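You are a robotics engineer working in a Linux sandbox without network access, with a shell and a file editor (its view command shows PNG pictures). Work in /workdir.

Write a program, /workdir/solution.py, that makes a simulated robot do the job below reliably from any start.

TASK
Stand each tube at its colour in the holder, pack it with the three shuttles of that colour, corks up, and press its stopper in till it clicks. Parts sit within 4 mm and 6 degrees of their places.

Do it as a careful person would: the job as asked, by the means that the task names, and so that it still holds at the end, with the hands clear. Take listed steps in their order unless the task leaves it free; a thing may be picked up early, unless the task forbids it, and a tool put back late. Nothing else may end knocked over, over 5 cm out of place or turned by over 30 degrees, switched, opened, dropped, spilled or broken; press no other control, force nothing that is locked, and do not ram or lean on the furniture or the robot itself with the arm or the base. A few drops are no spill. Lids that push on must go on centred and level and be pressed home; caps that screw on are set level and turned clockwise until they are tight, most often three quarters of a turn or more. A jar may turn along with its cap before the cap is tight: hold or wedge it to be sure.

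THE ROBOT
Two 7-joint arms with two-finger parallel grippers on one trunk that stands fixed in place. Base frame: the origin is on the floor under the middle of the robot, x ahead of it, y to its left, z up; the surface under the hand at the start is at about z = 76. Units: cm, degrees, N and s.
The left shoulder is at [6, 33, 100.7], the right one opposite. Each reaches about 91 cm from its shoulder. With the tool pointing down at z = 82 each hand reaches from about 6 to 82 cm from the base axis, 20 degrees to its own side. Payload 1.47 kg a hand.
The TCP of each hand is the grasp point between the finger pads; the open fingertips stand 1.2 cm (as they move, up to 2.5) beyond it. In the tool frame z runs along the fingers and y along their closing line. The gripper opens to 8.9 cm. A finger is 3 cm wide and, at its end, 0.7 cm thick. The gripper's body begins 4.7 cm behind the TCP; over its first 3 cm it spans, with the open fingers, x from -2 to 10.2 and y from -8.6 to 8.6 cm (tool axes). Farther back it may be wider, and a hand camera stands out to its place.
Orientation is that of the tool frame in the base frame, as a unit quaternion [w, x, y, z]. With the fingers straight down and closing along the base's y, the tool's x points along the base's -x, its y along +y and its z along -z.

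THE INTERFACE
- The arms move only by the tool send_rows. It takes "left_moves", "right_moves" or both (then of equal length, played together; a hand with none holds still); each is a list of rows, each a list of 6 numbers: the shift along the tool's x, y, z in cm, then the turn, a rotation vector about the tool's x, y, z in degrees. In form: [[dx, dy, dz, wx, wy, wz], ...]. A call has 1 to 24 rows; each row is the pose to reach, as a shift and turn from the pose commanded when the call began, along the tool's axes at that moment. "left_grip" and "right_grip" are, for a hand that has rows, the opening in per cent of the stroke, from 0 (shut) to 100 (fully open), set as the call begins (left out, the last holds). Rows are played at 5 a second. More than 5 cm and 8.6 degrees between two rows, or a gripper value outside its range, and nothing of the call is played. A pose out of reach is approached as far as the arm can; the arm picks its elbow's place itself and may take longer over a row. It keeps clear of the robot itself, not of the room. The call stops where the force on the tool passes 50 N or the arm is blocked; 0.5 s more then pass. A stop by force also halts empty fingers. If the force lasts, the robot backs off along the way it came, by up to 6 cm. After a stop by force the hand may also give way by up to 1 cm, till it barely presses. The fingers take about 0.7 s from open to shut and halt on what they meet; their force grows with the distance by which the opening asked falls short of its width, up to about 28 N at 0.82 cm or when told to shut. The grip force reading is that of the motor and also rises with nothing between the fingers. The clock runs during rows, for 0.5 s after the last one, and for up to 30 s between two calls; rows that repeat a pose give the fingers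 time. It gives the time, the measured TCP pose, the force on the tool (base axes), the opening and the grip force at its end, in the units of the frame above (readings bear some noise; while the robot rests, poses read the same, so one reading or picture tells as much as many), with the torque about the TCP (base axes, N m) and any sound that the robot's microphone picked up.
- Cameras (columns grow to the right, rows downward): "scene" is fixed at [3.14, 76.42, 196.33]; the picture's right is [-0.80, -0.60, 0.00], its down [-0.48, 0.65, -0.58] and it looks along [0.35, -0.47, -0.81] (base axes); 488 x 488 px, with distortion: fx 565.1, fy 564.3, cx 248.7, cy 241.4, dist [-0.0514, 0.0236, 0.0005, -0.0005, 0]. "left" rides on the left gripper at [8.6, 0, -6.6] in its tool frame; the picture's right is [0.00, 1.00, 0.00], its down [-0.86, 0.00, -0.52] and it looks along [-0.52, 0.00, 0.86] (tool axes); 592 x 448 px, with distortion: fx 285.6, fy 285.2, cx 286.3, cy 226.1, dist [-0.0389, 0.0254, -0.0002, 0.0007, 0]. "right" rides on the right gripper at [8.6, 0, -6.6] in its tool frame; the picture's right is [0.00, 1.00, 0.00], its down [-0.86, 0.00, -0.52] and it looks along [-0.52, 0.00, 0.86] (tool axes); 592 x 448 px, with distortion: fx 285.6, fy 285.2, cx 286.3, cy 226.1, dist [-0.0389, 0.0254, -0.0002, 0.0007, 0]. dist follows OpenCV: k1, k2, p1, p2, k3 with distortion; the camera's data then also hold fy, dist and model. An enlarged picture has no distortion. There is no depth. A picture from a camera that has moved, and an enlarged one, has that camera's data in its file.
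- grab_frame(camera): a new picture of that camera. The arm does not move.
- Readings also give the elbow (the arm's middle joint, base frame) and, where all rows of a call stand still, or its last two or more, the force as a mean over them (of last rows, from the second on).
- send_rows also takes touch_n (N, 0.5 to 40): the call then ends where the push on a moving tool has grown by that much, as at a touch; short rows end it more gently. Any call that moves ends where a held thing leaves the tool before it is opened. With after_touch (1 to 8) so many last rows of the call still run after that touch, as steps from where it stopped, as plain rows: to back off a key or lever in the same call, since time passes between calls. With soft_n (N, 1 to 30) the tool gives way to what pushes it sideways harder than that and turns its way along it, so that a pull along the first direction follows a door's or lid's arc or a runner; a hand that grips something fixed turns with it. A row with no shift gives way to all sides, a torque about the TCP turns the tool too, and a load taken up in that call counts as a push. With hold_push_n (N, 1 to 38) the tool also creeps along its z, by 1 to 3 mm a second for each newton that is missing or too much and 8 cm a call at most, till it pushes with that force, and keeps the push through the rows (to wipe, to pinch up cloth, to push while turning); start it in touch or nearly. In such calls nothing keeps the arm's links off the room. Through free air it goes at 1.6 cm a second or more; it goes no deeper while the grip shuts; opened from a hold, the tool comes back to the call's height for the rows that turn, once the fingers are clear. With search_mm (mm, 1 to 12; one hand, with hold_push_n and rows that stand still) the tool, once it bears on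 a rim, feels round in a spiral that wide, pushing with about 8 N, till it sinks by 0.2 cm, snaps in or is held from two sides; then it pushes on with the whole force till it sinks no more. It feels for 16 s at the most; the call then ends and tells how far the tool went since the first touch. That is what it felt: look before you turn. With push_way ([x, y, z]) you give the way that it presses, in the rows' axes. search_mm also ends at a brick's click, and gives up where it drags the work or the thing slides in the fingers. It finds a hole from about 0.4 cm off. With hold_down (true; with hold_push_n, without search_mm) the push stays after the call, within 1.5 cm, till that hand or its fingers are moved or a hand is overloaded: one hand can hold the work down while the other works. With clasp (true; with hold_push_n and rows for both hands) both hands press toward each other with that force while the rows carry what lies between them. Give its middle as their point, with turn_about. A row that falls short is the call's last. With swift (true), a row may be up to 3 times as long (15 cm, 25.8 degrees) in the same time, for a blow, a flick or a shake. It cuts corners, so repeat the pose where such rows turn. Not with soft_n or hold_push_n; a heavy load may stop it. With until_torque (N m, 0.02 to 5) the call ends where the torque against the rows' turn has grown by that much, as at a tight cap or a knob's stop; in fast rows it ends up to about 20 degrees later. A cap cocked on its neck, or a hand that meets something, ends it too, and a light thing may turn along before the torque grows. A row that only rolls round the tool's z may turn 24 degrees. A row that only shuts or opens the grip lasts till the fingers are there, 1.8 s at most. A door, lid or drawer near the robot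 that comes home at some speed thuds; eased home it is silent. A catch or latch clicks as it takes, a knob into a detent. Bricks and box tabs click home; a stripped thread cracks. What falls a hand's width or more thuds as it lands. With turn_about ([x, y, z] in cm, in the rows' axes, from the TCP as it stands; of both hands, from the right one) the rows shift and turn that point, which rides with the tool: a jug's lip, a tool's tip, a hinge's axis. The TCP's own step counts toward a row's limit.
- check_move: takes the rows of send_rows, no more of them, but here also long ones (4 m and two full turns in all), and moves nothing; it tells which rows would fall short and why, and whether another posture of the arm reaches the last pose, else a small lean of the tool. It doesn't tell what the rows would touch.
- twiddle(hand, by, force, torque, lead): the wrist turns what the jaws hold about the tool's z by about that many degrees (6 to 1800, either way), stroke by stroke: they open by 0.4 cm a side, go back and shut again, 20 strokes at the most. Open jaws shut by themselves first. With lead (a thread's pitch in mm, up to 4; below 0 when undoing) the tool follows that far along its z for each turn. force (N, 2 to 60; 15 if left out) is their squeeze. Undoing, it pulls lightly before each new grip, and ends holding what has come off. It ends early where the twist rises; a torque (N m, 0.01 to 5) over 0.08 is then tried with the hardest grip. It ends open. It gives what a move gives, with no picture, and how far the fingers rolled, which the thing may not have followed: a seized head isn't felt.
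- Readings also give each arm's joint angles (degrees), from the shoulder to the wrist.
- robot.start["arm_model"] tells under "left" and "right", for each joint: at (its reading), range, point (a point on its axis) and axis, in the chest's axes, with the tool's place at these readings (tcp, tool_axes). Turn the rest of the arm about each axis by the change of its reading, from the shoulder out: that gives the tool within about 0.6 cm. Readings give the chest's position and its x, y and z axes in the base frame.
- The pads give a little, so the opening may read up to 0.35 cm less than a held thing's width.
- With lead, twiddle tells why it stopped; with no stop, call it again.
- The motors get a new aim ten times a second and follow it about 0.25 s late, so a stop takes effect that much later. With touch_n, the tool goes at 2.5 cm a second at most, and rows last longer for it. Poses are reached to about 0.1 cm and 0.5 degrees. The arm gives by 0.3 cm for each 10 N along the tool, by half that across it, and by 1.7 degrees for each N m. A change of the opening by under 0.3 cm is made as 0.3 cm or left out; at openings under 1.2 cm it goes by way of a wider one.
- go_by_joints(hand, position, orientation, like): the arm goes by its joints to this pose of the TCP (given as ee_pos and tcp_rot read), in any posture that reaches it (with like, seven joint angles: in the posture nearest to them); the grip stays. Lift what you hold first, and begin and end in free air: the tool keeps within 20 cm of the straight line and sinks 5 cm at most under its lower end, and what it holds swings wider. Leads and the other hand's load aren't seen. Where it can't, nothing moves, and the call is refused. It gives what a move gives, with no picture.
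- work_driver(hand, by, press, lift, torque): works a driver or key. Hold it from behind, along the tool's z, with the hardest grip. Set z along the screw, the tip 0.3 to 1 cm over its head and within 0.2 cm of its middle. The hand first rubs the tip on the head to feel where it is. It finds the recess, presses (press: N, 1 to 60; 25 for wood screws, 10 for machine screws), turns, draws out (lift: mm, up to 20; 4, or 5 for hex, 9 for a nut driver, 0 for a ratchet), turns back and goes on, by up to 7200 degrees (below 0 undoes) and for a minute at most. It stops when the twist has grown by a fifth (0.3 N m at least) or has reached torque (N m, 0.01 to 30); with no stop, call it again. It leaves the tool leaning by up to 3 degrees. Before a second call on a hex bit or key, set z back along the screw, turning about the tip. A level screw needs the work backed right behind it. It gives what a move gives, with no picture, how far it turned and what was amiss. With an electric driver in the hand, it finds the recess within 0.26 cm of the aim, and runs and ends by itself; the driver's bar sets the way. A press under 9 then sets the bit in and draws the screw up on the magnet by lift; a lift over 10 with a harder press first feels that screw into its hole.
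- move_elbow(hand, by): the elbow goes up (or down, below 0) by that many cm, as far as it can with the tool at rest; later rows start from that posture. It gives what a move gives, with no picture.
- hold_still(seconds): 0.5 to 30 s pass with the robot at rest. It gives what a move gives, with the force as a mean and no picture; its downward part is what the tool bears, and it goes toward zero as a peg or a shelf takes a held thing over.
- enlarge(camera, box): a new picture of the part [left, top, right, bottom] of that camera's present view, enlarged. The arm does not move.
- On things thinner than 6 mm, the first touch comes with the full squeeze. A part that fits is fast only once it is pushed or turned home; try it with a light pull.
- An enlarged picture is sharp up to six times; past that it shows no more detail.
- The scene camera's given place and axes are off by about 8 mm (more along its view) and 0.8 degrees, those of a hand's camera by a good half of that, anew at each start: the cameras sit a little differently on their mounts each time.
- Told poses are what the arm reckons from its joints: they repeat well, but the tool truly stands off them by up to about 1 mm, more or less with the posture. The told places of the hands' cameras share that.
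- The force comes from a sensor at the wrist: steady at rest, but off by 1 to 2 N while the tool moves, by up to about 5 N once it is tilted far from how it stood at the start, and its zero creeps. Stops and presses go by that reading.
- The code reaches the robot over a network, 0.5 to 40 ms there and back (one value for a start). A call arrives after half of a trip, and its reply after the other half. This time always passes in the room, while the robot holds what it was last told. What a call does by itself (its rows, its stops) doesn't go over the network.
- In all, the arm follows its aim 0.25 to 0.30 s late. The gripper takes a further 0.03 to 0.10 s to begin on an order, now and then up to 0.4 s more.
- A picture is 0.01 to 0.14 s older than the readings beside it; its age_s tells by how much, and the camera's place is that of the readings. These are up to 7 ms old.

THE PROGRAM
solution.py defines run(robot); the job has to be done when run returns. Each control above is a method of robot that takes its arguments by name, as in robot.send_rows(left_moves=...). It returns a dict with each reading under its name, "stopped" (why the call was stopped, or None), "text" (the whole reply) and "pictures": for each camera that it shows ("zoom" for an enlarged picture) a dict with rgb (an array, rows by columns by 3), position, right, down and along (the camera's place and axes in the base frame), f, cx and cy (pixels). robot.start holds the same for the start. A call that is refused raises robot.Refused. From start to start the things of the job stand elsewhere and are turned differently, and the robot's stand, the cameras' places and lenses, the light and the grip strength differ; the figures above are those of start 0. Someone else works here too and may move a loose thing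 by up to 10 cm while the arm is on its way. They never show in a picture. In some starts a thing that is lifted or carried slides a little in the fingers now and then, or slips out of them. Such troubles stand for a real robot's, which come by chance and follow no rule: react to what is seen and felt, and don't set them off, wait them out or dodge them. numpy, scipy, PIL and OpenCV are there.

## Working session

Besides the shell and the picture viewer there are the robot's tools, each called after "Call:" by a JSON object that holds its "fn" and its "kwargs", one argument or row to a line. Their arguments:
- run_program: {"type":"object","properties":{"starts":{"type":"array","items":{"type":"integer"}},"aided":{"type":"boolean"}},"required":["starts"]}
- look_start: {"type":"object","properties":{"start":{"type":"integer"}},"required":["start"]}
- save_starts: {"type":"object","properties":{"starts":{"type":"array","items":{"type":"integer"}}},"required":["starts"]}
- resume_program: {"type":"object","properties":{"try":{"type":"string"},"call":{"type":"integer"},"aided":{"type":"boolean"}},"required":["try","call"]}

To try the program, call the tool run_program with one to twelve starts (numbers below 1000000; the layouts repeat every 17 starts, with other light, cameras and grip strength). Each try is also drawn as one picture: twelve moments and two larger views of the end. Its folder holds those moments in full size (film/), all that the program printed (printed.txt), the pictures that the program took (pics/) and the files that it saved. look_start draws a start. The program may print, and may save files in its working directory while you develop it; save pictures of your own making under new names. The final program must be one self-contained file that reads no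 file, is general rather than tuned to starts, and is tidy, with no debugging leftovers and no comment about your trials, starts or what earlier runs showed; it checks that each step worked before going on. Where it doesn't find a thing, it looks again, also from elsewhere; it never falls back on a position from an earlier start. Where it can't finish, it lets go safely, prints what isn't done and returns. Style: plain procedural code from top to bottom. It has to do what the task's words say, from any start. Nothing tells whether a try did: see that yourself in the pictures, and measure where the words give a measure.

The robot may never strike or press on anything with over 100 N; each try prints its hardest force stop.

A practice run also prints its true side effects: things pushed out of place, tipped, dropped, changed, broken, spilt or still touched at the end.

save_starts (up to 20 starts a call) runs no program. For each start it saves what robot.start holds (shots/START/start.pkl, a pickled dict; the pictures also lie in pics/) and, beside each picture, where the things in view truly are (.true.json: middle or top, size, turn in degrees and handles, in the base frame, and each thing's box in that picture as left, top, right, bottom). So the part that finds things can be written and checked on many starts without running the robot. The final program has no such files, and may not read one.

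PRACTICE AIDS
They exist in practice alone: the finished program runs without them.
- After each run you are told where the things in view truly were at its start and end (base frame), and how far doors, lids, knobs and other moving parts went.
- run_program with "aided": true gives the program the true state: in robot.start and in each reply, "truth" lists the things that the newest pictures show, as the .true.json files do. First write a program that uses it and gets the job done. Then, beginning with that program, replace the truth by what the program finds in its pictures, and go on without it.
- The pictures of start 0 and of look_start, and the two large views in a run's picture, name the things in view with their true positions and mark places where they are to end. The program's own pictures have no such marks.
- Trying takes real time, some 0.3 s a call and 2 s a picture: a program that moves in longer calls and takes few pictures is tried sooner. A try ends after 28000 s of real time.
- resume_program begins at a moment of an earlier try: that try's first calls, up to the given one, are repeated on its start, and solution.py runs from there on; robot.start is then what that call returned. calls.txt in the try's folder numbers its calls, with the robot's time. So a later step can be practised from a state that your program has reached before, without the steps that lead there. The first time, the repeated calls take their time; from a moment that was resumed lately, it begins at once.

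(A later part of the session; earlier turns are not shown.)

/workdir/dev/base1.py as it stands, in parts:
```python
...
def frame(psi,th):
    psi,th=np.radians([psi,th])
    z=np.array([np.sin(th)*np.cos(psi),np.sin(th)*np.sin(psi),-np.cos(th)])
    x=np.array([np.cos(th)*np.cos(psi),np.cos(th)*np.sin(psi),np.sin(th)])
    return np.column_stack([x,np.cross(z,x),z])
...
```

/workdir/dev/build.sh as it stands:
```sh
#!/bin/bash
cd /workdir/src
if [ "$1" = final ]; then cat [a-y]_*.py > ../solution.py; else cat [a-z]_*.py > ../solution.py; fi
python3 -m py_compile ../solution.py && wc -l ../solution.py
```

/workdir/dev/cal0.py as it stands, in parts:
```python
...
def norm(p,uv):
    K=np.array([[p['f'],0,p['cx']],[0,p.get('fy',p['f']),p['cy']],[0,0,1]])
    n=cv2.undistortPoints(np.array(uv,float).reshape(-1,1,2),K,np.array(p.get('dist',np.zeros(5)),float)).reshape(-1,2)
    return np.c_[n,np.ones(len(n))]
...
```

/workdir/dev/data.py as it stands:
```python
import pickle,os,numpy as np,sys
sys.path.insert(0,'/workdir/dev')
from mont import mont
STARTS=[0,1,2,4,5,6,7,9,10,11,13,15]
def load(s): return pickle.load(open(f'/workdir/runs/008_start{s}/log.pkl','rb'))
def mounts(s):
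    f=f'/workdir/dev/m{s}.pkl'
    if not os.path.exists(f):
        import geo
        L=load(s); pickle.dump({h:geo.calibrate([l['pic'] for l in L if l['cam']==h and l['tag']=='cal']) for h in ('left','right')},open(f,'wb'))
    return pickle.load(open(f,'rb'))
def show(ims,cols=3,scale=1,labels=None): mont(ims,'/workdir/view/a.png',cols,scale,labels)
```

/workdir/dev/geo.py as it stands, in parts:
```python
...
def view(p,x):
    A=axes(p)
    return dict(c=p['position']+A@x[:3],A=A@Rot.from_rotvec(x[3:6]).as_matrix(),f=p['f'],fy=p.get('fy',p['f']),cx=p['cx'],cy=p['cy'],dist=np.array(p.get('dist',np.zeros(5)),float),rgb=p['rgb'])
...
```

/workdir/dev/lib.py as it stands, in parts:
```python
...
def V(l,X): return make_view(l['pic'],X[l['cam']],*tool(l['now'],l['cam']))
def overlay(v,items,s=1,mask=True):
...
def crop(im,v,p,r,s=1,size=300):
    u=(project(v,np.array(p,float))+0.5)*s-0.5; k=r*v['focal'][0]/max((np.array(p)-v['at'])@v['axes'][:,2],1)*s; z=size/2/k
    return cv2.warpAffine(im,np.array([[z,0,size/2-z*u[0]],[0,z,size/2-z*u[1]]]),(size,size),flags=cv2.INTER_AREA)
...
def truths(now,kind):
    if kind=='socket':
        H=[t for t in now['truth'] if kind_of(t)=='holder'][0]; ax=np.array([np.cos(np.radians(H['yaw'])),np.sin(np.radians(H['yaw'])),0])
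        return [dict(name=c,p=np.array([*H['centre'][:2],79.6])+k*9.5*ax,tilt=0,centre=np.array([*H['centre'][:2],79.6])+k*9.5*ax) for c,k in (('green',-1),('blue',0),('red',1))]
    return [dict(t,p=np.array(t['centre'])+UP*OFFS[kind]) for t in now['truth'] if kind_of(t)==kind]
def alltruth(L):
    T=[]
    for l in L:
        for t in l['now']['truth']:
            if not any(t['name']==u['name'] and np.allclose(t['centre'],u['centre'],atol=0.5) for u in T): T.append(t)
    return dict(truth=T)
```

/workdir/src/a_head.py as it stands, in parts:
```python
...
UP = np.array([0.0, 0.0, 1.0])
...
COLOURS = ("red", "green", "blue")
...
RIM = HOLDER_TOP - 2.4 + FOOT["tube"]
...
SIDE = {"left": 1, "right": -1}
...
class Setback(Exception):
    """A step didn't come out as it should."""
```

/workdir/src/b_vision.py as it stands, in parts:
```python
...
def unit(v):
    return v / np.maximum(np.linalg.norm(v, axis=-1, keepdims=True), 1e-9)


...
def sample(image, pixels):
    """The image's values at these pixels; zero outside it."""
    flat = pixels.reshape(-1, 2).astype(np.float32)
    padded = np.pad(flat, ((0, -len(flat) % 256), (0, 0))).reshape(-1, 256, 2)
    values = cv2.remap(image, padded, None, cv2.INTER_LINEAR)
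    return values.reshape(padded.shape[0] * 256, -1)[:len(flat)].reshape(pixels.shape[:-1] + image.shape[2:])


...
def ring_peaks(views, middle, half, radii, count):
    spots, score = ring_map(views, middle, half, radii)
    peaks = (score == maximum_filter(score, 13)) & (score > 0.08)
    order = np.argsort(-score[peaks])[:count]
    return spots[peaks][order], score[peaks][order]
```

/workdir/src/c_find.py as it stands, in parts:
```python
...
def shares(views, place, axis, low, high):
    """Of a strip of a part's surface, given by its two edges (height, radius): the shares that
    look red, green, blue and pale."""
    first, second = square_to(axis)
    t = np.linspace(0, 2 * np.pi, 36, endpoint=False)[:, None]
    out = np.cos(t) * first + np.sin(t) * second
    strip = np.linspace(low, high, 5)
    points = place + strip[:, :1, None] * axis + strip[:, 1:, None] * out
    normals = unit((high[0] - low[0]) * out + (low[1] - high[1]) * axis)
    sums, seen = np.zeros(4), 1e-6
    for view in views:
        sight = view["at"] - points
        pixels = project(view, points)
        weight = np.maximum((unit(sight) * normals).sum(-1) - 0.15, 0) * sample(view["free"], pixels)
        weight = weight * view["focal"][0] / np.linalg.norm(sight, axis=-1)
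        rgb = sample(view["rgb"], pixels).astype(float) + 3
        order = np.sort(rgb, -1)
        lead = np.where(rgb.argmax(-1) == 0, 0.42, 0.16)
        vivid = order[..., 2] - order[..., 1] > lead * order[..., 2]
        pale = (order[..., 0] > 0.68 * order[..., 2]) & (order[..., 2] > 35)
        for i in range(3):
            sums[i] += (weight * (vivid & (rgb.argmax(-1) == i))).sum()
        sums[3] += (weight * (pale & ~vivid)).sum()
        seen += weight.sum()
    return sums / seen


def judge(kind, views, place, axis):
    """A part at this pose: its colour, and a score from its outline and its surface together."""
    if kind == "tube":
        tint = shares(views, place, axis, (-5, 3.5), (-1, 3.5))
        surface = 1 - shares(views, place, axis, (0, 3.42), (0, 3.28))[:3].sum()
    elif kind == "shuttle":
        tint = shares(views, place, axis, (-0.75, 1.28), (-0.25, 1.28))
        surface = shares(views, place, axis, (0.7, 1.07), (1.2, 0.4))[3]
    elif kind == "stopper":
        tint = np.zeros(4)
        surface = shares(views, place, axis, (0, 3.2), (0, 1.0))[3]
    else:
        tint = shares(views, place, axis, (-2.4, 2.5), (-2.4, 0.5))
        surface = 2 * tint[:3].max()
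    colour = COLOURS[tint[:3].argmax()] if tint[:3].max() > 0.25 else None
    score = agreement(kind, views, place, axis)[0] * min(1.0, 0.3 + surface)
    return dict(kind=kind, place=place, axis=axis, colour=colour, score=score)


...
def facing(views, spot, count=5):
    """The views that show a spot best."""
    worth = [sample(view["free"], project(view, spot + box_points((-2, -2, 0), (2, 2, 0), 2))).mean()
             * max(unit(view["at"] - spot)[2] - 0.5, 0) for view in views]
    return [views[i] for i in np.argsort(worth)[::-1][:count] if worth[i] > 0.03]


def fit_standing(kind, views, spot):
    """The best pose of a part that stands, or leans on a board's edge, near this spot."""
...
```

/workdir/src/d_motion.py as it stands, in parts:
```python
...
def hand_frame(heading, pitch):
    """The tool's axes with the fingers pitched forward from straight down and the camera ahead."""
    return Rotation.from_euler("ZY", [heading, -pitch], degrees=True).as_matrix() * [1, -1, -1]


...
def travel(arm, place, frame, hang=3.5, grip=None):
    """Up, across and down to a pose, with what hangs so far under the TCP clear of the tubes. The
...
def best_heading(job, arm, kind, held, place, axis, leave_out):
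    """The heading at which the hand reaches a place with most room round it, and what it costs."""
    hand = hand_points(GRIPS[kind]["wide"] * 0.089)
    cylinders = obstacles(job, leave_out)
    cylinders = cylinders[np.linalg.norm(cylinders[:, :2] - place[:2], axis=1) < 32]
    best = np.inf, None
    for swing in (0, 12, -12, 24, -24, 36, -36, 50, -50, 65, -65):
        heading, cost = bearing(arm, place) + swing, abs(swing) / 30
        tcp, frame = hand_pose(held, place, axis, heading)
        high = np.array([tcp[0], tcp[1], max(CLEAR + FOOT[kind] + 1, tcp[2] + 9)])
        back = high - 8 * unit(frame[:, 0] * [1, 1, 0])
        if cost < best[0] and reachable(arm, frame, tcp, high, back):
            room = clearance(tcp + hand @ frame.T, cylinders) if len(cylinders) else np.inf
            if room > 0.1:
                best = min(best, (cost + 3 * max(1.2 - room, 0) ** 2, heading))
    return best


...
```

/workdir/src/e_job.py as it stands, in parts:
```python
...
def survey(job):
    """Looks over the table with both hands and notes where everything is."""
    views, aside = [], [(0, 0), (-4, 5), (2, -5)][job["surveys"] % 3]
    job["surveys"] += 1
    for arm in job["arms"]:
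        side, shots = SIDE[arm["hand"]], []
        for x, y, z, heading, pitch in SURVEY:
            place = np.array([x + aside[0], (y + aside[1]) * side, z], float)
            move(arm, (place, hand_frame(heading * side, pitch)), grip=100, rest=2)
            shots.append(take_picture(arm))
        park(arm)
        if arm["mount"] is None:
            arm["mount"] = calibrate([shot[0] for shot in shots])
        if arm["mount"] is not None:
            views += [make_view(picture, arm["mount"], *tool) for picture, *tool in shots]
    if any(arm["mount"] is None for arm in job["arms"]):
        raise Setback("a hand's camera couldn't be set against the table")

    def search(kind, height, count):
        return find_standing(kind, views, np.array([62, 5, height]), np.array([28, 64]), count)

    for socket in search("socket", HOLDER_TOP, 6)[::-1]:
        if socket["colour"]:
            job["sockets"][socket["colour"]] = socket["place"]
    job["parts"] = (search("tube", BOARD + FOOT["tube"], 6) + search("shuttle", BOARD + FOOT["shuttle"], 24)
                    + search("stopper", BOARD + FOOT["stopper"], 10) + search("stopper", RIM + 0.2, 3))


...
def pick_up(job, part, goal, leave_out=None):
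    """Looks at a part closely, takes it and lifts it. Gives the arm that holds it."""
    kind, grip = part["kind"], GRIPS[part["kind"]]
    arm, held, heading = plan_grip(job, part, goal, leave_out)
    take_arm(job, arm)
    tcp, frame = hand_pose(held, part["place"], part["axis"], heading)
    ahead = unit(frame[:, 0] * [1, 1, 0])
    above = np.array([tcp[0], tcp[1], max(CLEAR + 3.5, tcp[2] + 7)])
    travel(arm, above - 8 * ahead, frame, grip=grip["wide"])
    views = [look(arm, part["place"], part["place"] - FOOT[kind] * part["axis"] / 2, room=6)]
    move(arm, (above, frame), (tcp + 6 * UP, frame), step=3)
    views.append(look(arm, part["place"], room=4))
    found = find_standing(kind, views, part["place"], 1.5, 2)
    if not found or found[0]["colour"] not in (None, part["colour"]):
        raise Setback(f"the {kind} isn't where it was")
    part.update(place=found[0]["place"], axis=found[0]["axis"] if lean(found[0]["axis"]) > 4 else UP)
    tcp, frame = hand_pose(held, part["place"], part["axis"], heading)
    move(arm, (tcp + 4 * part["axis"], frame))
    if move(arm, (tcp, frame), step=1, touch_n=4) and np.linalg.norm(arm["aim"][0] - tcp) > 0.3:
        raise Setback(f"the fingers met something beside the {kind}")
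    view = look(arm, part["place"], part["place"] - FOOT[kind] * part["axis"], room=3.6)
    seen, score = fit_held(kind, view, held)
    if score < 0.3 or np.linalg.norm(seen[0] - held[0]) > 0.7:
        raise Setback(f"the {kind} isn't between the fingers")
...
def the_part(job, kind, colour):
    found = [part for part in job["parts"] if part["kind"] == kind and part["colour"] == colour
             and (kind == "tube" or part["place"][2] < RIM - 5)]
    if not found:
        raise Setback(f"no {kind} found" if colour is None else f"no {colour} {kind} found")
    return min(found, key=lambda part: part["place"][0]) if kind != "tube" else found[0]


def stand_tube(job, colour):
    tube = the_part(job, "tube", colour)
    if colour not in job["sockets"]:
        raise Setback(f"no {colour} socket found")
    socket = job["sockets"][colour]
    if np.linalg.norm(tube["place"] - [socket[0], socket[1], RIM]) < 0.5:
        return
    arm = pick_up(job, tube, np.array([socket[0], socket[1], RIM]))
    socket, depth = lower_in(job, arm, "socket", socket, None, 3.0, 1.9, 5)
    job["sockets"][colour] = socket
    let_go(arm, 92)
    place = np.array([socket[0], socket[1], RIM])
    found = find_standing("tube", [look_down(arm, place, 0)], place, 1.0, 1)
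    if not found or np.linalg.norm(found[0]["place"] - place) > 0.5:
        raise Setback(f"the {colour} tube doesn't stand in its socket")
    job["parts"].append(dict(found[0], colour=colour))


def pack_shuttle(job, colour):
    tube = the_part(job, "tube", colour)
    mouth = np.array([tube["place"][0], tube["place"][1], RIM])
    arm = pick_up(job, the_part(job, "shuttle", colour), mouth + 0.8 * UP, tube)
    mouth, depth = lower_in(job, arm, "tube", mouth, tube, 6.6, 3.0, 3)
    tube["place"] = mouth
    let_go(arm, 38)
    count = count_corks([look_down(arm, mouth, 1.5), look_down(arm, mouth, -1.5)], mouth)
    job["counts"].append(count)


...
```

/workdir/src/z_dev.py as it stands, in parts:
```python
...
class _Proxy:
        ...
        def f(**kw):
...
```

```bash
cd /workdir/src; python3 - <<'E'
s=open('c_find.py').read()
a=s.index('        rgb = sample(view["rgb"], pixels).astype(float) + 3'); b=s.index('        seen += weight.sum()')
s=s[:a]+'''        rgb = (sample(view["rgb"], pixels).astype(np.float32) + 2) / 257
        hue, vivid, bright = np.moveaxis(cv2.cvtColor(rgb, cv2.COLOR_RGB2HSV), -1, 0)
        looks = [((hue < 12) | (hue > 335)) & (vivid > 0.42), (abs(hue - 122) < 62) & (vivid > 0.2),
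                 (abs(hue - 240) < 35) & (vivid > 0.28), (vivid < 0.35) & (bright > 0.15)]
        sums += (weight * looks).sum((1, 2))
'''+s[b:]
s=s.replace('''    colour = COLOURS[tint[:3].argmax()] if tint[:3].max() > 0.25 else None
''','''    second, first = np.sort(tint[:3])[1:]
    colour = COLOURS[tint[:3].argmax()] if first > max(0.15, 2 * second) else None
''')
open('c_find.py','w').write(s)
s=open('d_motion.py').read()
s=s.replace('''        back = high - 8 * unit(frame[:, 0] * [1, 1, 0])
''','''        back = high - 8 * unit(frame[:, 0] * [1, 1, 0])
''')
open('d_motion.py','w').write(s)
s=open('e_job.py').read()
s=s.replace('''    travel(arm, above - 8 * ahead, frame, grip=grip["wide"])''','''    travel(arm, above - 7 * ahead + 8 * np.cross(ahead, UP) * SIDE[arm["hand"]], frame, grip=grip["wide"])''')
open('e_job.py','w').write(s)
E
../dev/build.sh; cd ../dev; python3 t7.py
```

```text
949 ../solution.py
2.220446049250313e-16
0 socket 3 [ 0.21  0.01 -0.89  0.  ] tube 3 [ 0.16  0.24 -0.77  0.  ] shuttle 9 [ 0.17  0.5  -0.59  0.  ] stopper 3 [ 0.21  2.81 -0.78  0.  ] 12.2 0.3
     l28/50 l28/0 l28/0 r33/50 r33/0 r33/0 r33/0 r33/0 r33/0 r33/0 r33/0 r33/0 l25/0 l25/0 l25/0
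1 socket 3 [ 0.19  0.   -0.91  0.  ] tube 3 [ 0.19  0.29 -0.77  0.  ] shuttle 9 [ 0.2   1.49 -0.57  0.  ] stopper 3 [ 0.19  3.22 -0.75  0.  ] 12.7 0.4
     l28/50 l28/0 l28/0 r33/0 r33/0 r33/0 r33/0 r33/0 r33/0 r33/0 r33/0 r33/0 l25/0 l25/0 l25/0
2 socket 3 [ 0.18  0.01 -0.93  0.  ] tube 3 [ 0.09  0.28 -0.81  0.  ] shuttle 9 [ 0.22  0.73 -0.54  0.  ] stopper 3 [ 0.19  3.5  -0.71  0.  ] 12.1 0.6
     l28/50 l33/0 l28/0 r33/0 r33/0 r33/0 r33/0 r33/0 r33/0 r33/0 r33/0 r38/0 l25/0 l25/0 l25/0
4 socket 3 [ 0.15  0.   -0.87  0.  ] tube 3 [ 0.16  0.23 -0.76  0.  ] shuttle 9 [ 0.26  1.18 -0.59  0.  ] stopper 3 [ 0.42  4.62 -0.6   0.  ] 12.2 0.4
     l28/-24 l28/0 l28/0 r33/0 r33/50 r33/0 r33/0 r33/0 r33/0 r33/0 r33/0 r33/0 l25/-36 l25/0 l25/0
5 socket 3 [ 0.22  0.01 -0.89  0.  ] tube 3 [ 0.09  0.37 -0.74  0.  ] shuttle 9 [ 0.17  0.55 -0.51  0.  ] stopper 3 [ 0.16  2.68 -0.48  0.  ] 12.3 0.4
     l28/36 l28/0 l28/0 r33/0 r33/0 r33/0 r33/0 r33/0 r33/0 r33/0 r33/0 r33/0 l25/0 l25/0 l25/0Traceback (most recent call last):
  File "/workdir/dev/t7.py", line 21, in <module>
    t=the_part(job,'tube',c); p=the_part(job,k,c if k=='shuttle' else None); a,held,hd=plan_grip(job,p,t['place']+0.5*UP,t); pl.append((a['hand'][0],round(np.degrees(np.arctan2(held[1][0],-held[1][2]))),round(hd-bearing(a,p['place'])))); job['parts']=[q for q in job['parts'] if q is not p]
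                                ~~~~~~~~^^^^^^^^^^^^^^^^^^^^^^^^^^^^^^^^^^^
  File "e_job.py", line 147, in the_part
lib.Setback: no red shuttle found
```

```bash
cd /workdir/dev; cat > t9.py <<'E'
from lib import *
ims=[];lab=[]
for s in STARTS:
    L=load(s); X=mounts(s); T=alltruth(L); t0=time.time()
    views=[V(l,X) for l in L[:5]+L[11:16]]
    P,S=ring_peaks(views,np.array([62,5,84.2]),np.array([28,64]),(1.3,),60); o=[]
    for t in truths(T,'shuttle'):
        d=np.linalg.norm((P-t['p'])[:,:2],axis=1); i=d.argmin(); vs=facing(views,P[i]); f=fit_standing('shuttle',vs,P[i])
        tint=shares(vs,f['place'],f['axis'],(-0.75,1.28),(-0.25,1.28)); k=COLOURS.index(t['name'].split('-')[0])
        o.append((i if d[i]<1.5 else -1,f['score'],tint[k],np.delete(tint[:3],k).max()))
        if i>14 or d[i]>1.5 or f['score']<0.5 or f['colour']!=COLOURS[k]:
            print('  ',s,t['name'],t['centre'],t['tilt'],i,d[i].round(1),f['score'].round(2),tint)
            for v in vs[:3]: ims.append(crop(overlay(v,[('shuttle',f['place'],f['axis'])],3),v,t['centre'],6,3,250)); lab.append(s)
    o=np.array(o); print(s,o[:,0].max(),o[:,1].min().round(2),o[:,2].min().round(2),o[:,3].max().round(2))
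show(ims[:30],6,1,lab)
E
python3 t9.py
```

```text
0 8.0 0.59 0.75 0.0
1 9.0 0.57 0.73 0.0
2 12.0 0.54 0.53 0.01
4 8.0 0.59 0.69 0.0
5 8.0 0.51 0.62 0.0
   6 red-band shuttle [50.9, -43.8, 81.1] 0 2 0.2 0.64 [0.03 0.   0.   0.94]
6 8.0 0.57 0.03 0.02
7 9.0 0.56 0.42 0.04
9 12.0 0.53 0.56 0.0
10 10.0 0.6 0.62 0.02
11 8.0 0.62 0.86 0.0
13 9.0 0.51 0.53 0.01
15 8.0 0.6 0.59 0.0
```

View /workdir/view/a.png

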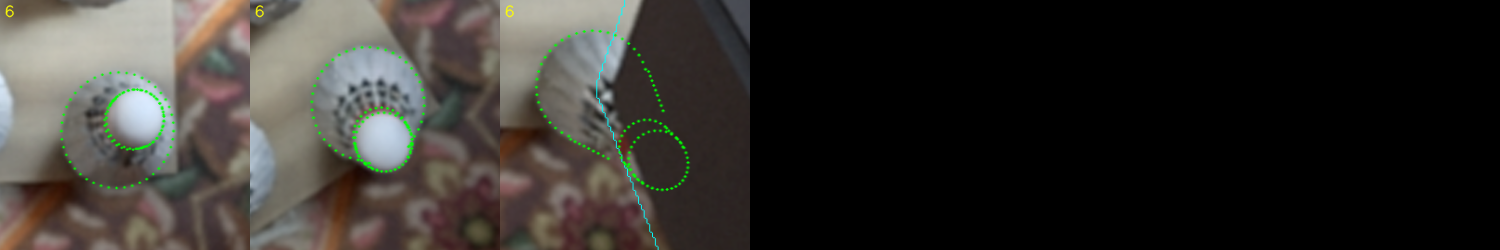

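```bash
cd /workdir/src; python3 - <<'E'
s=open('e_job.py').read()
s=s.replace('''hand_frame(heading * side, pitch)), grip=100, rest=2)''','''hand_frame(heading * side, pitch)), grip=15, rest=2)''')
s=s.replace('''    if not found or found[0]["colour"] not in (None, part["colour"]):
        raise Setback(f"the {kind} isn't where it was")
''','''    if not found:
        raise Setback(f"the {kind} isn't where it was")
    if found[0]["colour"] not in (None, part["colour"]):
        part["colour"] = found[0]["colour"]
        return None
''')
s=s.replace('''    found = [part for part in job["parts"] if part["kind"] == kind and part["colour"] == colour
             and (kind == "tube" or part["place"][2] < RIM - 5)]
''','''    found = [part for part in job["parts"] if part["kind"] == kind and part["colour"] in (colour, None)
             and (kind == "tube" or part["place"][2] < RIM - 5)]
''')
s=s.replace('''    return min(found, key=lambda part: part["place"][0]) if kind != "tube" else found[0]
''','''    return min(found, key=lambda part: (part["colour"] != colour, part["place"][0]))
''')
s=s.replace('''    arm = pick_up(job, the_part(job, "shuttle", colour), mouth + 0.8 * UP, tube)
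''','''    arm = None
    while arm is None:
        arm = pick_up(job, the_part(job, "shuttle", colour), mouth + 0.8 * UP, tube)
''')
s=s.replace('''    arm = pick_up(job, tube, np.array([socket[0], socket[1], RIM]))
''','''    arm = pick_up(job, tube, np.array([socket[0], socket[1], RIM]))
    if arm is None:
        raise Setback("the tube is of another colour")
''')
open('e_job.py','w').write(s)
E
../dev/build.sh
```

```text
956 ../solution.py
```

Call:
{"fn": "run_program", "kwargs": {
  "starts": [0,1,2,3,4,5,6,7],
  "aided": true
}}

```text
start 0: the program ran to its end; ended at 14 s after 6 calls; force stops 0; side effects: none; picture: runs/009_start0/film.png
truly, at the start (base frame, cm): tube holder middle [54.4, 13.9, 77.8], turned 166.0 degrees; short green tube middle [58.8, 31.8, 84.4], turned -88.0 degrees; green-band shuttle middle [51.8, -11.7, 81.1], turned 86.0 degrees; green-band shuttle middle [58.6, -27.8, 81.1], turned 86.0 degrees; green-band shuttle middle [66.9, -20.5, 81.1], turned 86.0 degrees; short blue tube middle [58.1, 54.5, 84.4], turned 178.0 degrees; blue-band shuttle middle [51.3, -19.5, 81.1], turned 86.0 degrees; blue-band shuttle middle [59.6, -12.2, 81.1], turned 86.0 degrees; blue-band shuttle middle [66.6, -30.1, 81.1], turned 99.0 degrees; short red tube middle [58.5, 41.3, 84.4], turned -88.0 degrees; red-band shuttle middle [46.0, -30.1, 80.8], turned 112.0 degrees; red-band shuttle middle [59.1, -20.0, 81.1], turned 86.0 degrees; red-band shuttle middle [67.4, -12.7, 81.1], turned 86.0 degrees; white tube stopper middle [46.1, 55.5, 77.9], turned 176.0 degrees; white tube stopper middle [49.8, 41.0, 78.0], turned 92.0 degrees; white tube stopper middle [47.0, 28.3, 78.0], turned -107.0 degrees
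truly, at the end (base frame, cm): tube holder middle [54.4, 13.9, 77.8], turned 166.0 degrees; short green tube middle [58.8, 31.8, 84.4], turned -88.0 degrees; green-band shuttle middle [51.8, -11.7, 81.1], turned 86.0 degrees; green-band shuttle middle [58.6, -27.8, 81.1], turned 86.0 degrees; green-band shuttle middle [66.9, -20.5, 81.1], turned 86.0 degrees; short blue tube middle [58.1, 54.5, 84.4], turned 178.0 degrees; blue-band shuttle middle [51.3, -19.5, 81.1], turned 86.0 degrees; blue-band shuttle middle [59.6, -12.2, 81.1], turned 86.0 degrees; blue-band shuttle middle [66.6, -30.1, 81.1], turned 99.0 degrees; short red tube middle [58.5, 41.3, 84.4], turned -88.0 degrees; red-band shuttle middle [46.0, -30.1, 80.8], turned 112.0 degrees; red-band shuttle middle [59.1, -20.0, 81.1], turned 86.0 degrees; red-band shuttle middle [67.4, -12.7, 81.1], turned 86.0 degrees; white tube stopper middle [46.1, 55.5, 77.9], turned 176.0 degrees; white tube stopper middle [49.8, 41.0, 78.0], turned 92.0 degrees; white tube stopper middle [47.0, 28.3, 78.0], turned -107.0 degrees
, line 676, in survey
    shots.append(take_picture(arm))
                 ~~~~~~~~~~~~^^^^^
  File "solution.py", line 569, in take_picture
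    return picture, measured(arm)[0], frame, reading(arm, "opening")
                    ~~~~~~~~^^^^^
  File "solution.py", line 478, in measured
    frame = Rotation.from_quat(np.roll(reading(arm, "tcp_rot"), -1)).as_matrix()
                                       ~~~~~~~^^^^^^^^^^^^^^^^
  File "solution.py", line 474, in reading
    return arm["reply"][arm["hand"] + "_" + name]
           ~~~~~~~~~~~~^^^^^^^^^^^^^^^^^^^^^^^^^^
KeyError: 'left_tcp_rot'

[]

start 1: the program ran to its end; ended at 14 s after 6 calls; force stops 0; side effects: none; picture: runs/009_start1/film.png
truly, at the start (base frame, cm): tube holder middle [59.1, 1.7, 77.8], turned 168.0 degrees; short green tube middle [63.8, 28.4, 84.4], turned -88.0 degrees; green-band shuttle middle [55.2, -14.3, 81.1], turned 6.0 degrees; green-band shuttle middle [64.6, -32.4, 81.1], turned 93.0 degrees; green-band shuttle middle [72.0, -24.2, 81.1], turned 93.0 degrees; short blue tube middle [63.1, 47.4, 84.4], turned -88.0 degrees; blue-band shuttle middle [56.5, -28.1, 81.1], turned 4.0 degrees; blue-band shuttle middle [63.6, -13.1, 81.1], turned 3.0 degrees; blue-band shuttle middle [73.3, -37.5, 80.9], turned 63.0 degrees; short red tube middle [63.4, 37.9, 84.4], turned -88.0 degrees; red-band shuttle middle [53.1, -36.5, 80.8], turned 88.0 degrees; red-band shuttle middle [64.2, -24.6, 81.1], turned 93.0 degrees; red-band shuttle middle [74.4, -13.5, 80.9], turned 100.0 degrees; white tube stopper middle [50.8, 50.7, 78.0], turned -162.0 degrees; white tube stopper middle [54.8, 37.6, 78.0], turned 92.0 degrees; white tube stopper middle [53.7, 25.4, 78.0], turned -57.0 degrees
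truly, at the end (base frame, cm): tube holder middle [59.1, 1.7, 77.8], turned 168.0 degrees; short green tube middle [63.8, 28.4, 84.4], turned -88.0 degrees; green-band shuttle middle [55.2, -14.3, 81.1], turned 6.0 degrees; green-band shuttle middle [64.6, -32.4, 81.1], turned 93.0 degrees; green-band shuttle middle [72.0, -24.2, 81.1], turned 93.0 degrees; short blue tube middle [63.1, 47.4, 84.4], turned -88.0 degrees; blue-band shuttle middle [56.5, -28.1, 81.1], turned 4.0 degrees; blue-band shuttle middle [63.6, -13.1, 81.1], turned 3.0 degrees; blue-band shuttle middle [73.3, -37.5, 80.9], turned 63.0 degrees; short red tube middle [63.4, 37.9, 84.4], turned -88.0 degrees; red-band shuttle middle [53.1, -36.5, 80.8], turned 88.0 degrees; red-band shuttle middle [64.2, -24.6, 81.1], turned 93.0 degrees; red-band shuttle middle [74.4, -13.5, 80.9], turned 100.0 degrees; white tube stopper middle [50.8, 50.7, 78.0], turned -162.0 degrees; white tube stopper middle [54.8, 37.6, 78.0], turned 92.0 degrees; white tube stopper middle [53.7, 25.4, 78.0], turned -57.0 degrees
, line 676, in survey
    shots.append(take_picture(arm))
                 ~~~~~~~~~~~~^^^^^
  File "solution.py", line 569, in take_picture
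    return picture, measured(arm)[0], frame, reading(arm, "opening")
                    ~~~~~~~~^^^^^
  File "solution.py", line 478, in measured
    frame = Rotation.from_quat(np.roll(reading(arm, "tcp_rot"), -1)).as_matrix()
                                       ~~~~~~~^^^^^^^^^^^^^^^^
  File "solution.py", line 474, in reading
    return arm["reply"][arm["hand"] + "_" + name]
           ~~~~~~~~~~~~^^^^^^^^^^^^^^^^^^^^^^^^^^
KeyError: 'left_tcp_rot'

[]

start 2: the program ran to its end; ended at 15 s after 6 calls; force stops 0; side effects: none; picture: runs/009_start2/film.png
truly, at the start (base frame, cm): tube holder middle [65.9, -0.8, 77.8], turned 85.0 degrees; short green tube middle [68.1, 22.2, 84.4], turned -90.0 degrees; green-band shuttle middle [60.2, -21.7, 81.1], turned 90.0 degrees; green-band shuttle middle [68.0, -37.3, 81.1], turned 90.0 degrees; green-band shuttle middle [75.8, -29.5, 81.1], turned 90.0 degrees; short blue tube middle [68.3, 41.2, 84.4], turned -90.0 degrees; blue-band shuttle middle [60.2, -29.5, 81.1], turned 90.0 degrees; blue-band shuttle middle [68.0, -21.7, 81.1], turned 90.0 degrees; blue-band shuttle middle [79.8, -39.5, 80.9], turned -157.0 degrees; short red tube middle [68.2, 31.7, 84.4], turned -90.0 degrees; red-band shuttle middle [60.2, -37.3, 81.1], turned 90.0 degrees; red-band shuttle middle [68.0, -29.5, 81.1], turned 90.0 degrees; red-band shuttle middle [75.8, -21.7, 81.1], turned 90.0 degrees; white tube stopper middle [58.6, 45.9, 77.9], turned -17.0 degrees; white tube stopper middle [59.5, 31.7, 78.0], turned 90.0 degrees; white tube stopper middle [55.6, 20.7, 78.0], turned -64.0 degrees
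truly, at the end (base frame, cm): tube holder middle [65.9, -0.8, 77.8], turned 85.0 degrees; short green tube middle [68.1, 22.2, 84.4], turned -90.0 degrees; green-band shuttle middle [60.2, -21.7, 81.1], turned 90.0 degrees; green-band shuttle middle [68.0, -37.3, 81.1], turned 90.0 degrees; green-band shuttle middle [75.8, -29.5, 81.1], turned 90.0 degrees; short blue tube middle [68.3, 41.2, 84.4], turned -90.0 degrees; blue-band shuttle middle [60.2, -29.5, 81.1], turned 90.0 degrees; blue-band shuttle middle [68.0, -21.7, 81.1], turned 90.0 degrees; blue-band shuttle middle [79.8, -39.5, 80.9], turned -157.0 degrees; short red tube middle [68.2, 31.7, 84.4], turned -90.0 degrees; red-band shuttle middle [60.2, -37.3, 81.1], turned 90.0 degrees; red-band shuttle middle [68.0, -29.5, 81.1], turned 90.0 degrees; red-band shuttle middle [75.8, -21.7, 81.1], turned 90.0 degrees; white tube stopper middle [58.6, 45.9, 77.9], turned -17.0 degrees; white tube stopper middle [59.5, 31.7, 78.0], turned 90.0 degrees; white tube stopper middle [55.6, 20.7, 78.0], turned -64.0 degrees
, line 676, in survey
    shots.append(take_picture(arm))
                 ~~~~~~~~~~~~^^^^^
  File "solution.py", line 569, in take_picture
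    return picture, measured(arm)[0], frame, reading(arm, "opening")
                    ~~~~~~~~^^^^^
  File "solution.py", line 478, in measured
    frame = Rotation.from_quat(np.roll(reading(arm, "tcp_rot"), -1)).as_matrix()
                                       ~~~~~~~^^^^^^^^^^^^^^^^
  File "solution.py", line 474, in reading
    return arm["reply"][arm["hand"] + "_" + name]
           ~~~~~~~~~~~~^^^^^^^^^^^^^^^^^^^^^^^^^^
KeyError: 'left_tcp_rot'

[]

start 3: the program ran to its end; ended at 15 s after 6 calls; force stops 0; side effects: none; picture: runs/009_start3/film.png
truly, at the start (base frame, cm): tube holder middle [65.2, 3.8, 77.8], turned 175.0 degrees; short green tube middle [69.2, 21.3, 84.4], turned -90.0 degrees; green-band shuttle middle [60.1, -23.3, 81.1], turned 92.0 degrees; green-band shuttle middle [68.5, -38.5, 81.1], turned 92.0 degrees; green-band shuttle middle [76.0, -30.5, 81.1], turned 92.0 degrees; short blue tube middle [69.0, 40.3, 84.4], turned -90.0 degrees; blue-band shuttle middle [60.4, -31.0, 81.1], turned 92.0 degrees; blue-band shuttle middle [67.9, -23.0, 81.1], turned 92.0 degrees; blue-band shuttle middle [76.3, -38.3, 81.1], turned 92.0 degrees; short red tube middle [69.1, 30.8, 84.4], turned -90.0 degrees; red-band shuttle middle [55.6, -40.6, 80.9], turned 61.0 degrees; red-band shuttle middle [68.2, -30.8, 81.1], turned 92.0 degrees; red-band shuttle middle [75.7, -22.7, 81.1], turned 92.0 degrees; white tube stopper middle [56.0, 41.9, 78.0], turned -4.0 degrees; white tube stopper middle [60.4, 30.7, 78.0], turned 90.0 degrees; white tube stopper middle [58.8, 21.2, 78.0], turned 16.0 degrees
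truly, at the end (base frame, cm): tube holder middle [65.2, 3.8, 77.8], turned 175.0 degrees; short green tube middle [69.2, 21.3, 84.4], turned -90.0 degrees; green-band shuttle middle [60.1, -23.3, 81.1], turned 92.0 degrees; green-band shuttle middle [68.5, -38.5, 81.1], turned 92.0 degrees; green-band shuttle middle [76.0, -30.5, 81.1], turned 92.0 degrees; short blue tube middle [69.0, 40.3, 84.4], turned -90.0 degrees; blue-band shuttle middle [60.4, -31.0, 81.1], turned 92.0 degrees; blue-band shuttle middle [67.9, -23.0, 81.1], turned 92.0 degrees; blue-band shuttle middle [76.3, -38.3, 81.1], turned 92.0 degrees; short red tube middle [69.1, 30.8, 84.4], turned -90.0 degrees; red-band shuttle middle [55.6, -40.6, 80.9], turned 61.0 degrees; red-band shuttle middle [68.2, -30.8, 81.1], turned 92.0 degrees; red-band shuttle middle [75.7, -22.7, 81.1], turned 92.0 degrees; white tube stopper middle [56.0, 41.9, 78.0], turned -4.0 degrees; white tube stopper middle [60.4, 30.7, 78.0], turned 90.0 degrees; white tube stopper middle [58.8, 21.2, 78.0], turned 16.0 degrees
, line 676, in survey
    shots.append(take_picture(arm))
                 ~~~~~~~~~~~~^^^^^
  File "solution.py", line 569, in take_picture
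    return picture, measured(arm)[0], frame, reading(arm, "opening")
                    ~~~~~~~~^^^^^
  File "solution.py", line 478, in measured
    frame = Rotation.from_quat(np.roll(reading(arm, "tcp_rot"), -1)).as_matrix()
                                       ~~~~~~~^^^^^^^^^^^^^^^^
  File "solution.py", line 474, in reading
    return arm["reply"][arm["hand"] + "_" + name]
           ~~~~~~~~~~~~^^^^^^^^^^^^^^^^^^^^^^^^^^
KeyError: 'left_tcp_rot'

[]

start 4: the program ran to its end; ended at 14 s after 6 calls; force stops 0; side effects: none; picture: runs/009_start4/film.png
truly, at the start (base frame, cm): tube holder middle [52.8, 1.4, 77.8], turned 163.0 degrees; short green tube middle [59.7, 21.1, 84.4], turned -87.0 degrees; green-band shuttle middle [46.1, -20.0, 80.9], turned 131.0 degrees; green-band shuttle middle [58.9, -37.2, 81.1], turned 88.0 degrees; green-band shuttle middle [66.9, -29.6, 81.1], turned 88.0 degrees; short blue tube middle [58.7, 40.1, 84.4], turned -87.0 degrees; blue-band shuttle middle [50.6, -32.8, 81.1], turned 5.0 degrees; blue-band shuttle middle [59.4, -21.6, 81.1], turned 88.0 degrees; blue-band shuttle middle [66.7, -37.4, 81.1], turned 88.0 degrees; short red tube middle [59.2, 30.6, 84.4], turned -87.0 degrees; red-band shuttle middle [49.0, -41.6, 80.9], turned -14.0 degrees; red-band shuttle middle [59.1, -29.4, 81.1], turned 88.0 degrees; red-band shuttle middle [68.5, -21.8, 81.1], turned 175.0 degrees; white tube stopper middle [45.6, 41.2, 78.0], turned -83.0 degrees; white tube stopper middle [50.5, 30.2, 78.0], turned 93.0 degrees; white tube stopper middle [48.0, 18.5, 78.0], turned 37.0 degrees
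truly, at the end (base frame, cm): tube holder middle [52.8, 1.4, 77.8], turned 163.0 degrees; short green tube middle [59.7, 21.1, 84.4], turned -87.0 degrees; green-band shuttle middle [46.1, -20.0, 80.9], turned 131.0 degrees; green-band shuttle middle [58.9, -37.2, 81.1], turned 88.0 degrees; green-band shuttle middle [66.9, -29.6, 81.1], turned 88.0 degrees; short blue tube middle [58.7, 40.1, 84.4], turned -87.0 degrees; blue-band shuttle middle [50.6, -32.8, 81.1], turned 5.0 degrees; blue-band shuttle middle [59.4, -21.6, 81.1], turned 88.0 degrees; blue-band shuttle middle [66.7, -37.4, 81.1], turned 88.0 degrees; short red tube middle [59.2, 30.6, 84.4], turned -87.0 degrees; red-band shuttle middle [49.0, -41.6, 80.9], turned -14.0 degrees; red-band shuttle middle [59.1, -29.4, 81.1], turned 88.0 degrees; red-band shuttle middle [68.5, -21.8, 81.1], turned 175.0 degrees; white tube stopper middle [45.6, 41.2, 78.0], turned -83.0 degrees; white tube stopper middle [50.5, 30.2, 78.0], turned 93.0 degrees; white tube stopper middle [48.0, 18.5, 78.0], turned 37.0 degrees
, line 676, in survey
    shots.append(take_picture(arm))
                 ~~~~~~~~~~~~^^^^^
  File "solution.py", line 569, in take_picture
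    return picture, measured(arm)[0], frame, reading(arm, "opening")
                    ~~~~~~~~^^^^^
  File "solution.py", line 478, in measured
    frame = Rotation.from_quat(np.roll(reading(arm, "tcp_rot"), -1)).as_matrix()
                                       ~~~~~~~^^^^^^^^^^^^^^^^
  File "solution.py", line 474, in reading
    return arm["reply"][arm["hand"] + "_" + name]
           ~~~~~~~~~~~~^^^^^^^^^^^^^^^^^^^^^^^^^^
KeyError: 'left_tcp_rot'

[]

start 5: the program ran to its end; ended at 14 s after 6 calls; force stops 0; side effects: none; picture: runs/009_start5/film.png
truly, at the start (base frame, cm): tube holder middle [53.1, 3.0, 77.8], turned -6.0 degrees; short green tube middle [57.6, 21.5, 84.4], turned -7.0 degrees; green-band shuttle middle [50.6, -20.6, 81.1], turned 88.0 degrees; green-band shuttle middle [57.8, -36.4, 81.1], turned 88.0 degrees; green-band shuttle middle [65.9, -28.9, 81.1], turned 88.0 degrees; short blue tube middle [58.8, 41.0, 84.4], turned -90.0 degrees; blue-band shuttle middle [50.3, -28.4, 81.1], turned 88.0 degrees; blue-band shuttle middle [58.4, -20.8, 81.1], turned 88.0 degrees; blue-band shuttle middle [67.3, -42.1, 80.8], turned 35.0 degrees; short red tube middle [58.8, 31.5, 84.4], turned -90.0 degrees; red-band shuttle middle [49.3, -39.7, 81.1], turned 76.0 degrees; red-band shuttle middle [58.1, -28.6, 81.1], turned 88.0 degrees; red-band shuttle middle [66.2, -21.1, 81.1], turned 88.0 degrees; white tube stopper middle [49.1, 45.4, 78.0], turned 133.0 degrees; white tube stopper middle [50.1, 31.5, 78.0], turned 90.0 degrees; white tube stopper middle [47.5, 18.5, 78.0], turned 109.0 degrees
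truly, at the end (base frame, cm): tube holder middle [53.1, 3.0, 77.8], turned -6.0 degrees; short green tube middle [57.6, 21.5, 84.4], turned -7.0 degrees; green-band shuttle middle [50.6, -20.6, 81.1], turned 88.0 degrees; green-band shuttle middle [57.8, -36.4, 81.1], turned 88.0 degrees; green-band shuttle middle [65.9, -28.9, 81.1], turned 88.0 degrees; short blue tube middle [58.8, 41.0, 84.4], turned -90.0 degrees; blue-band shuttle middle [50.3, -28.4, 81.1], turned 88.0 degrees; blue-band shuttle middle [58.4, -20.8, 81.1], turned 88.0 degrees; blue-band shuttle middle [67.3, -42.1, 80.8], turned 35.0 degrees; short red tube middle [58.8, 31.5, 84.4], turned -90.0 degrees; red-band shuttle middle [49.3, -39.7, 81.1], turned 76.0 degrees; red-band shuttle middle [58.1, -28.6, 81.1], turned 88.0 degrees; red-band shuttle middle [66.2, -21.1, 81.1], turned 88.0 degrees; white tube stopper middle [49.1, 45.4, 78.0], turned 133.0 degrees; white tube stopper middle [50.1, 31.5, 78.0], turned 90.0 degrees; white tube stopper middle [47.5, 18.5, 78.0], turned 109.0 degrees
, line 676, in survey
    shots.append(take_picture(arm))
                 ~~~~~~~~~~~~^^^^^
  File "solution.py", line 569, in take_picture
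    return picture, measured(arm)[0], frame, reading(arm, "opening")
                    ~~~~~~~~^^^^^
  File "solution.py", line 478, in measured
    frame = Rotation.from_quat(np.roll(reading(arm, "tcp_rot"), -1)).as_matrix()
                                       ~~~~~~~^^^^^^^^^^^^^^^^
  File "solution.py", line 474, in reading
    return arm["reply"][arm["hand"] + "_" + name]
           ~~~~~~~~~~~~^^^^^^^^^^^^^^^^^^^^^^^^^^
KeyError: 'left_tcp_rot'

[]

start 6: the program ran to its end; ended at 14 s after 6 calls; force stops 0; side effects: none; picture: runs/009_start6/film.png
truly, at the start (base frame, cm): tube holder middle [54.9, -1.5, 77.8], turned 3.0 degrees; short green tube middle [58.8, 20.9, 84.4], turned -89.0 degrees; green-band shuttle middle [50.8, -25.1, 81.1], turned -104.0 degrees; green-band shuttle middle [60.1, -42.5, 81.1], turned 93.0 degrees; green-band shuttle middle [67.5, -34.3, 81.1], turned 93.0 degrees; short blue tube middle [58.5, 39.9, 84.4], turned -89.0 degrees; blue-band shuttle middle [51.9, -35.2, 81.1], turned 93.0 degrees; blue-band shuttle middle [59.2, -26.9, 81.1], turned 93.0 degrees; blue-band shuttle middle [67.9, -42.0, 81.1], turned 93.0 degrees; short red tube middle [58.6, 30.4, 84.4], turned -89.0 degrees; red-band shuttle middle [50.9, -43.8, 81.1], turned 152.0 degrees; red-band shuttle middle [59.7, -34.7, 81.1], turned 93.0 degrees; red-band shuttle middle [67.0, -26.5, 81.1], turned 93.0 degrees; white tube stopper middle [46.9, 40.6, 78.0], turned -90.0 degrees; white tube stopper middle [49.9, 30.3, 78.0], turned 91.0 degrees; white tube stopper middle [49.3, 17.7, 78.0], turned -180.0 degrees
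truly, at the end (base frame, cm): tube holder middle [54.9, -1.5, 77.8], turned 3.0 degrees; short green tube middle [58.8, 20.9, 84.4], turned -89.0 degrees; green-band shuttle middle [50.8, -25.1, 81.1], turned -104.0 degrees; green-band shuttle middle [60.1, -42.5, 81.1], turned 93.0 degrees; green-band shuttle middle [67.5, -34.3, 81.1], turned 93.0 degrees; short blue tube middle [58.5, 39.9, 84.4], turned -89.0 degrees; blue-band shuttle middle [51.9, -35.2, 81.1], turned 93.0 degrees; blue-band shuttle middle [59.2, -26.9, 81.1], turned 93.0 degrees; blue-band shuttle middle [67.9, -42.0, 81.1], turned 93.0 degrees; short red tube middle [58.6, 30.4, 84.4], turned -89.0 degrees; red-band shuttle middle [50.9, -43.8, 81.1], turned 152.0 degrees; red-band shuttle middle [59.7, -34.7, 81.1], turned 93.0 degrees; red-band shuttle middle [67.0, -26.5, 81.1], turned 93.0 degrees; white tube stopper middle [46.9, 40.6, 78.0], turned -90.0 degrees; white tube stopper middle [49.9, 30.3, 78.0], turned 91.0 degrees; white tube stopper middle [49.3, 17.7, 78.0], turned -180.0 degrees
, line 676, in survey
    shots.append(take_picture(arm))
                 ~~~~~~~~~~~~^^^^^
  File "solution.py", line 569, in take_picture
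    return picture, measured(arm)[0], frame, reading(arm, "opening")
                    ~~~~~~~~^^^^^
  File "solution.py", line 478, in measured
    frame = Rotation.from_quat(np.roll(reading(arm, "tcp_rot"), -1)).as_matrix()
                                       ~~~~~~~^^^^^^^^^^^^^^^^
  File "solution.py", line 474, in reading
    return arm["reply"][arm["hand"] + "_" + name]
           ~~~~~~~~~~~~^^^^^^^^^^^^^^^^^^^^^^^^^^
KeyError: 'left_tcp_rot'

[]

start 7: the program ran to its end; ended at 15 s after 6 calls; force stops 0; side effects: none; picture: runs/009_start7/film.png
truly, at the start (base frame, cm): tube holder middle [57.8, -5.7, 77.8], turned -44.0 degrees; short green tube middle [63.2, 16.8, 84.4], turned -92.0 degrees; green-band shuttle middle [55.2, -26.7, 81.1], turned 90.0 degrees; green-band shuttle middle [63.0, -42.3, 81.1], turned 90.0 degrees; green-band shuttle middle [70.8, -34.5, 81.1], turned 90.0 degrees; short blue tube middle [64.0, 35.7, 84.4], turned -92.0 degrees; blue-band shuttle middle [55.2, -34.5, 81.1], turned 90.0 degrees; blue-band shuttle middle [63.0, -26.7, 81.1], turned 90.0 degrees; blue-band shuttle middle [72.7, -43.0, 81.1], turned 24.0 degrees; short red tube middle [63.6, 26.2, 84.4], turned -92.0 degrees; red-band shuttle middle [55.2, -42.3, 81.1], turned 90.0 degrees; red-band shuttle middle [63.0, -34.5, 81.1], turned 90.0 degrees; red-band shuttle middle [74.0, -26.1, 81.1], turned -100.0 degrees; white tube stopper middle [55.3, 36.1, 78.0], turned 88.0 degrees; white tube stopper middle [51.7, 24.5, 78.0], turned -1.0 degrees; white tube stopper middle [52.1, 14.9, 78.0], turned 163.0 degrees
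truly, at the end (base frame, cm): tube holder middle [57.8, -5.7, 77.8], turned -44.0 degrees; short green tube middle [63.2, 16.8, 84.4], turned -92.0 degrees; green-band shuttle middle [55.2, -26.7, 81.1], turned 90.0 degrees; green-band shuttle middle [63.0, -42.3, 81.1], turned 90.0 degrees; green-band shuttle middle [70.8, -34.5, 81.1], turned 90.0 degrees; short blue tube middle [64.0, 35.7, 84.4], turned -92.0 degrees; blue-band shuttle middle [55.2, -34.5, 81.1], turned 90.0 degrees; blue-band shuttle middle [63.0, -26.7, 81.1], turned 90.0 degrees; blue-band shuttle middle [72.7, -43.0, 81.1], turned 24.0 degrees; short red tube middle [63.6, 26.2, 84.4], turned -92.0 degrees; red-band shuttle middle [55.2, -42.3, 81.1], turned 90.0 degrees; red-band shuttle middle [63.0, -34.5, 81.1], turned 90.0 degrees; white tube stopper middle [55.3, 36.1, 78.0], turned 88.0 degrees; white tube stopper middle [51.7, 24.5, 78.0], turned -1.0 degrees; white tube stopper middle [52.1, 14.9, 78.0], turned 163.0 degrees; shuttle board middle [63.0, -34.5, 76.4], turned -90.0 degrees
, line 676, in survey
    shots.append(take_picture(arm))
                 ~~~~~~~~~~~~^^^^^
  File "solution.py", line 569, in take_picture
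    return picture, measured(arm)[0], frame, reading(arm, "opening")
                    ~~~~~~~~^^^^^
  File "solution.py", line 478, in measured
    frame = Rotation.from_quat(np.roll(reading(arm, "tcp_rot"), -1)).as_matrix()
                                       ~~~~~~~^^^^^^^^^^^^^^^^
  File "solution.py", line 474, in reading
    return arm["reply"][arm["hand"] + "_" + name]
           ~~~~~~~~~~~~^^^^^^^^^^^^^^^^^^^^^^^^^^
KeyError: 'left_tcp_rot'

[]
```

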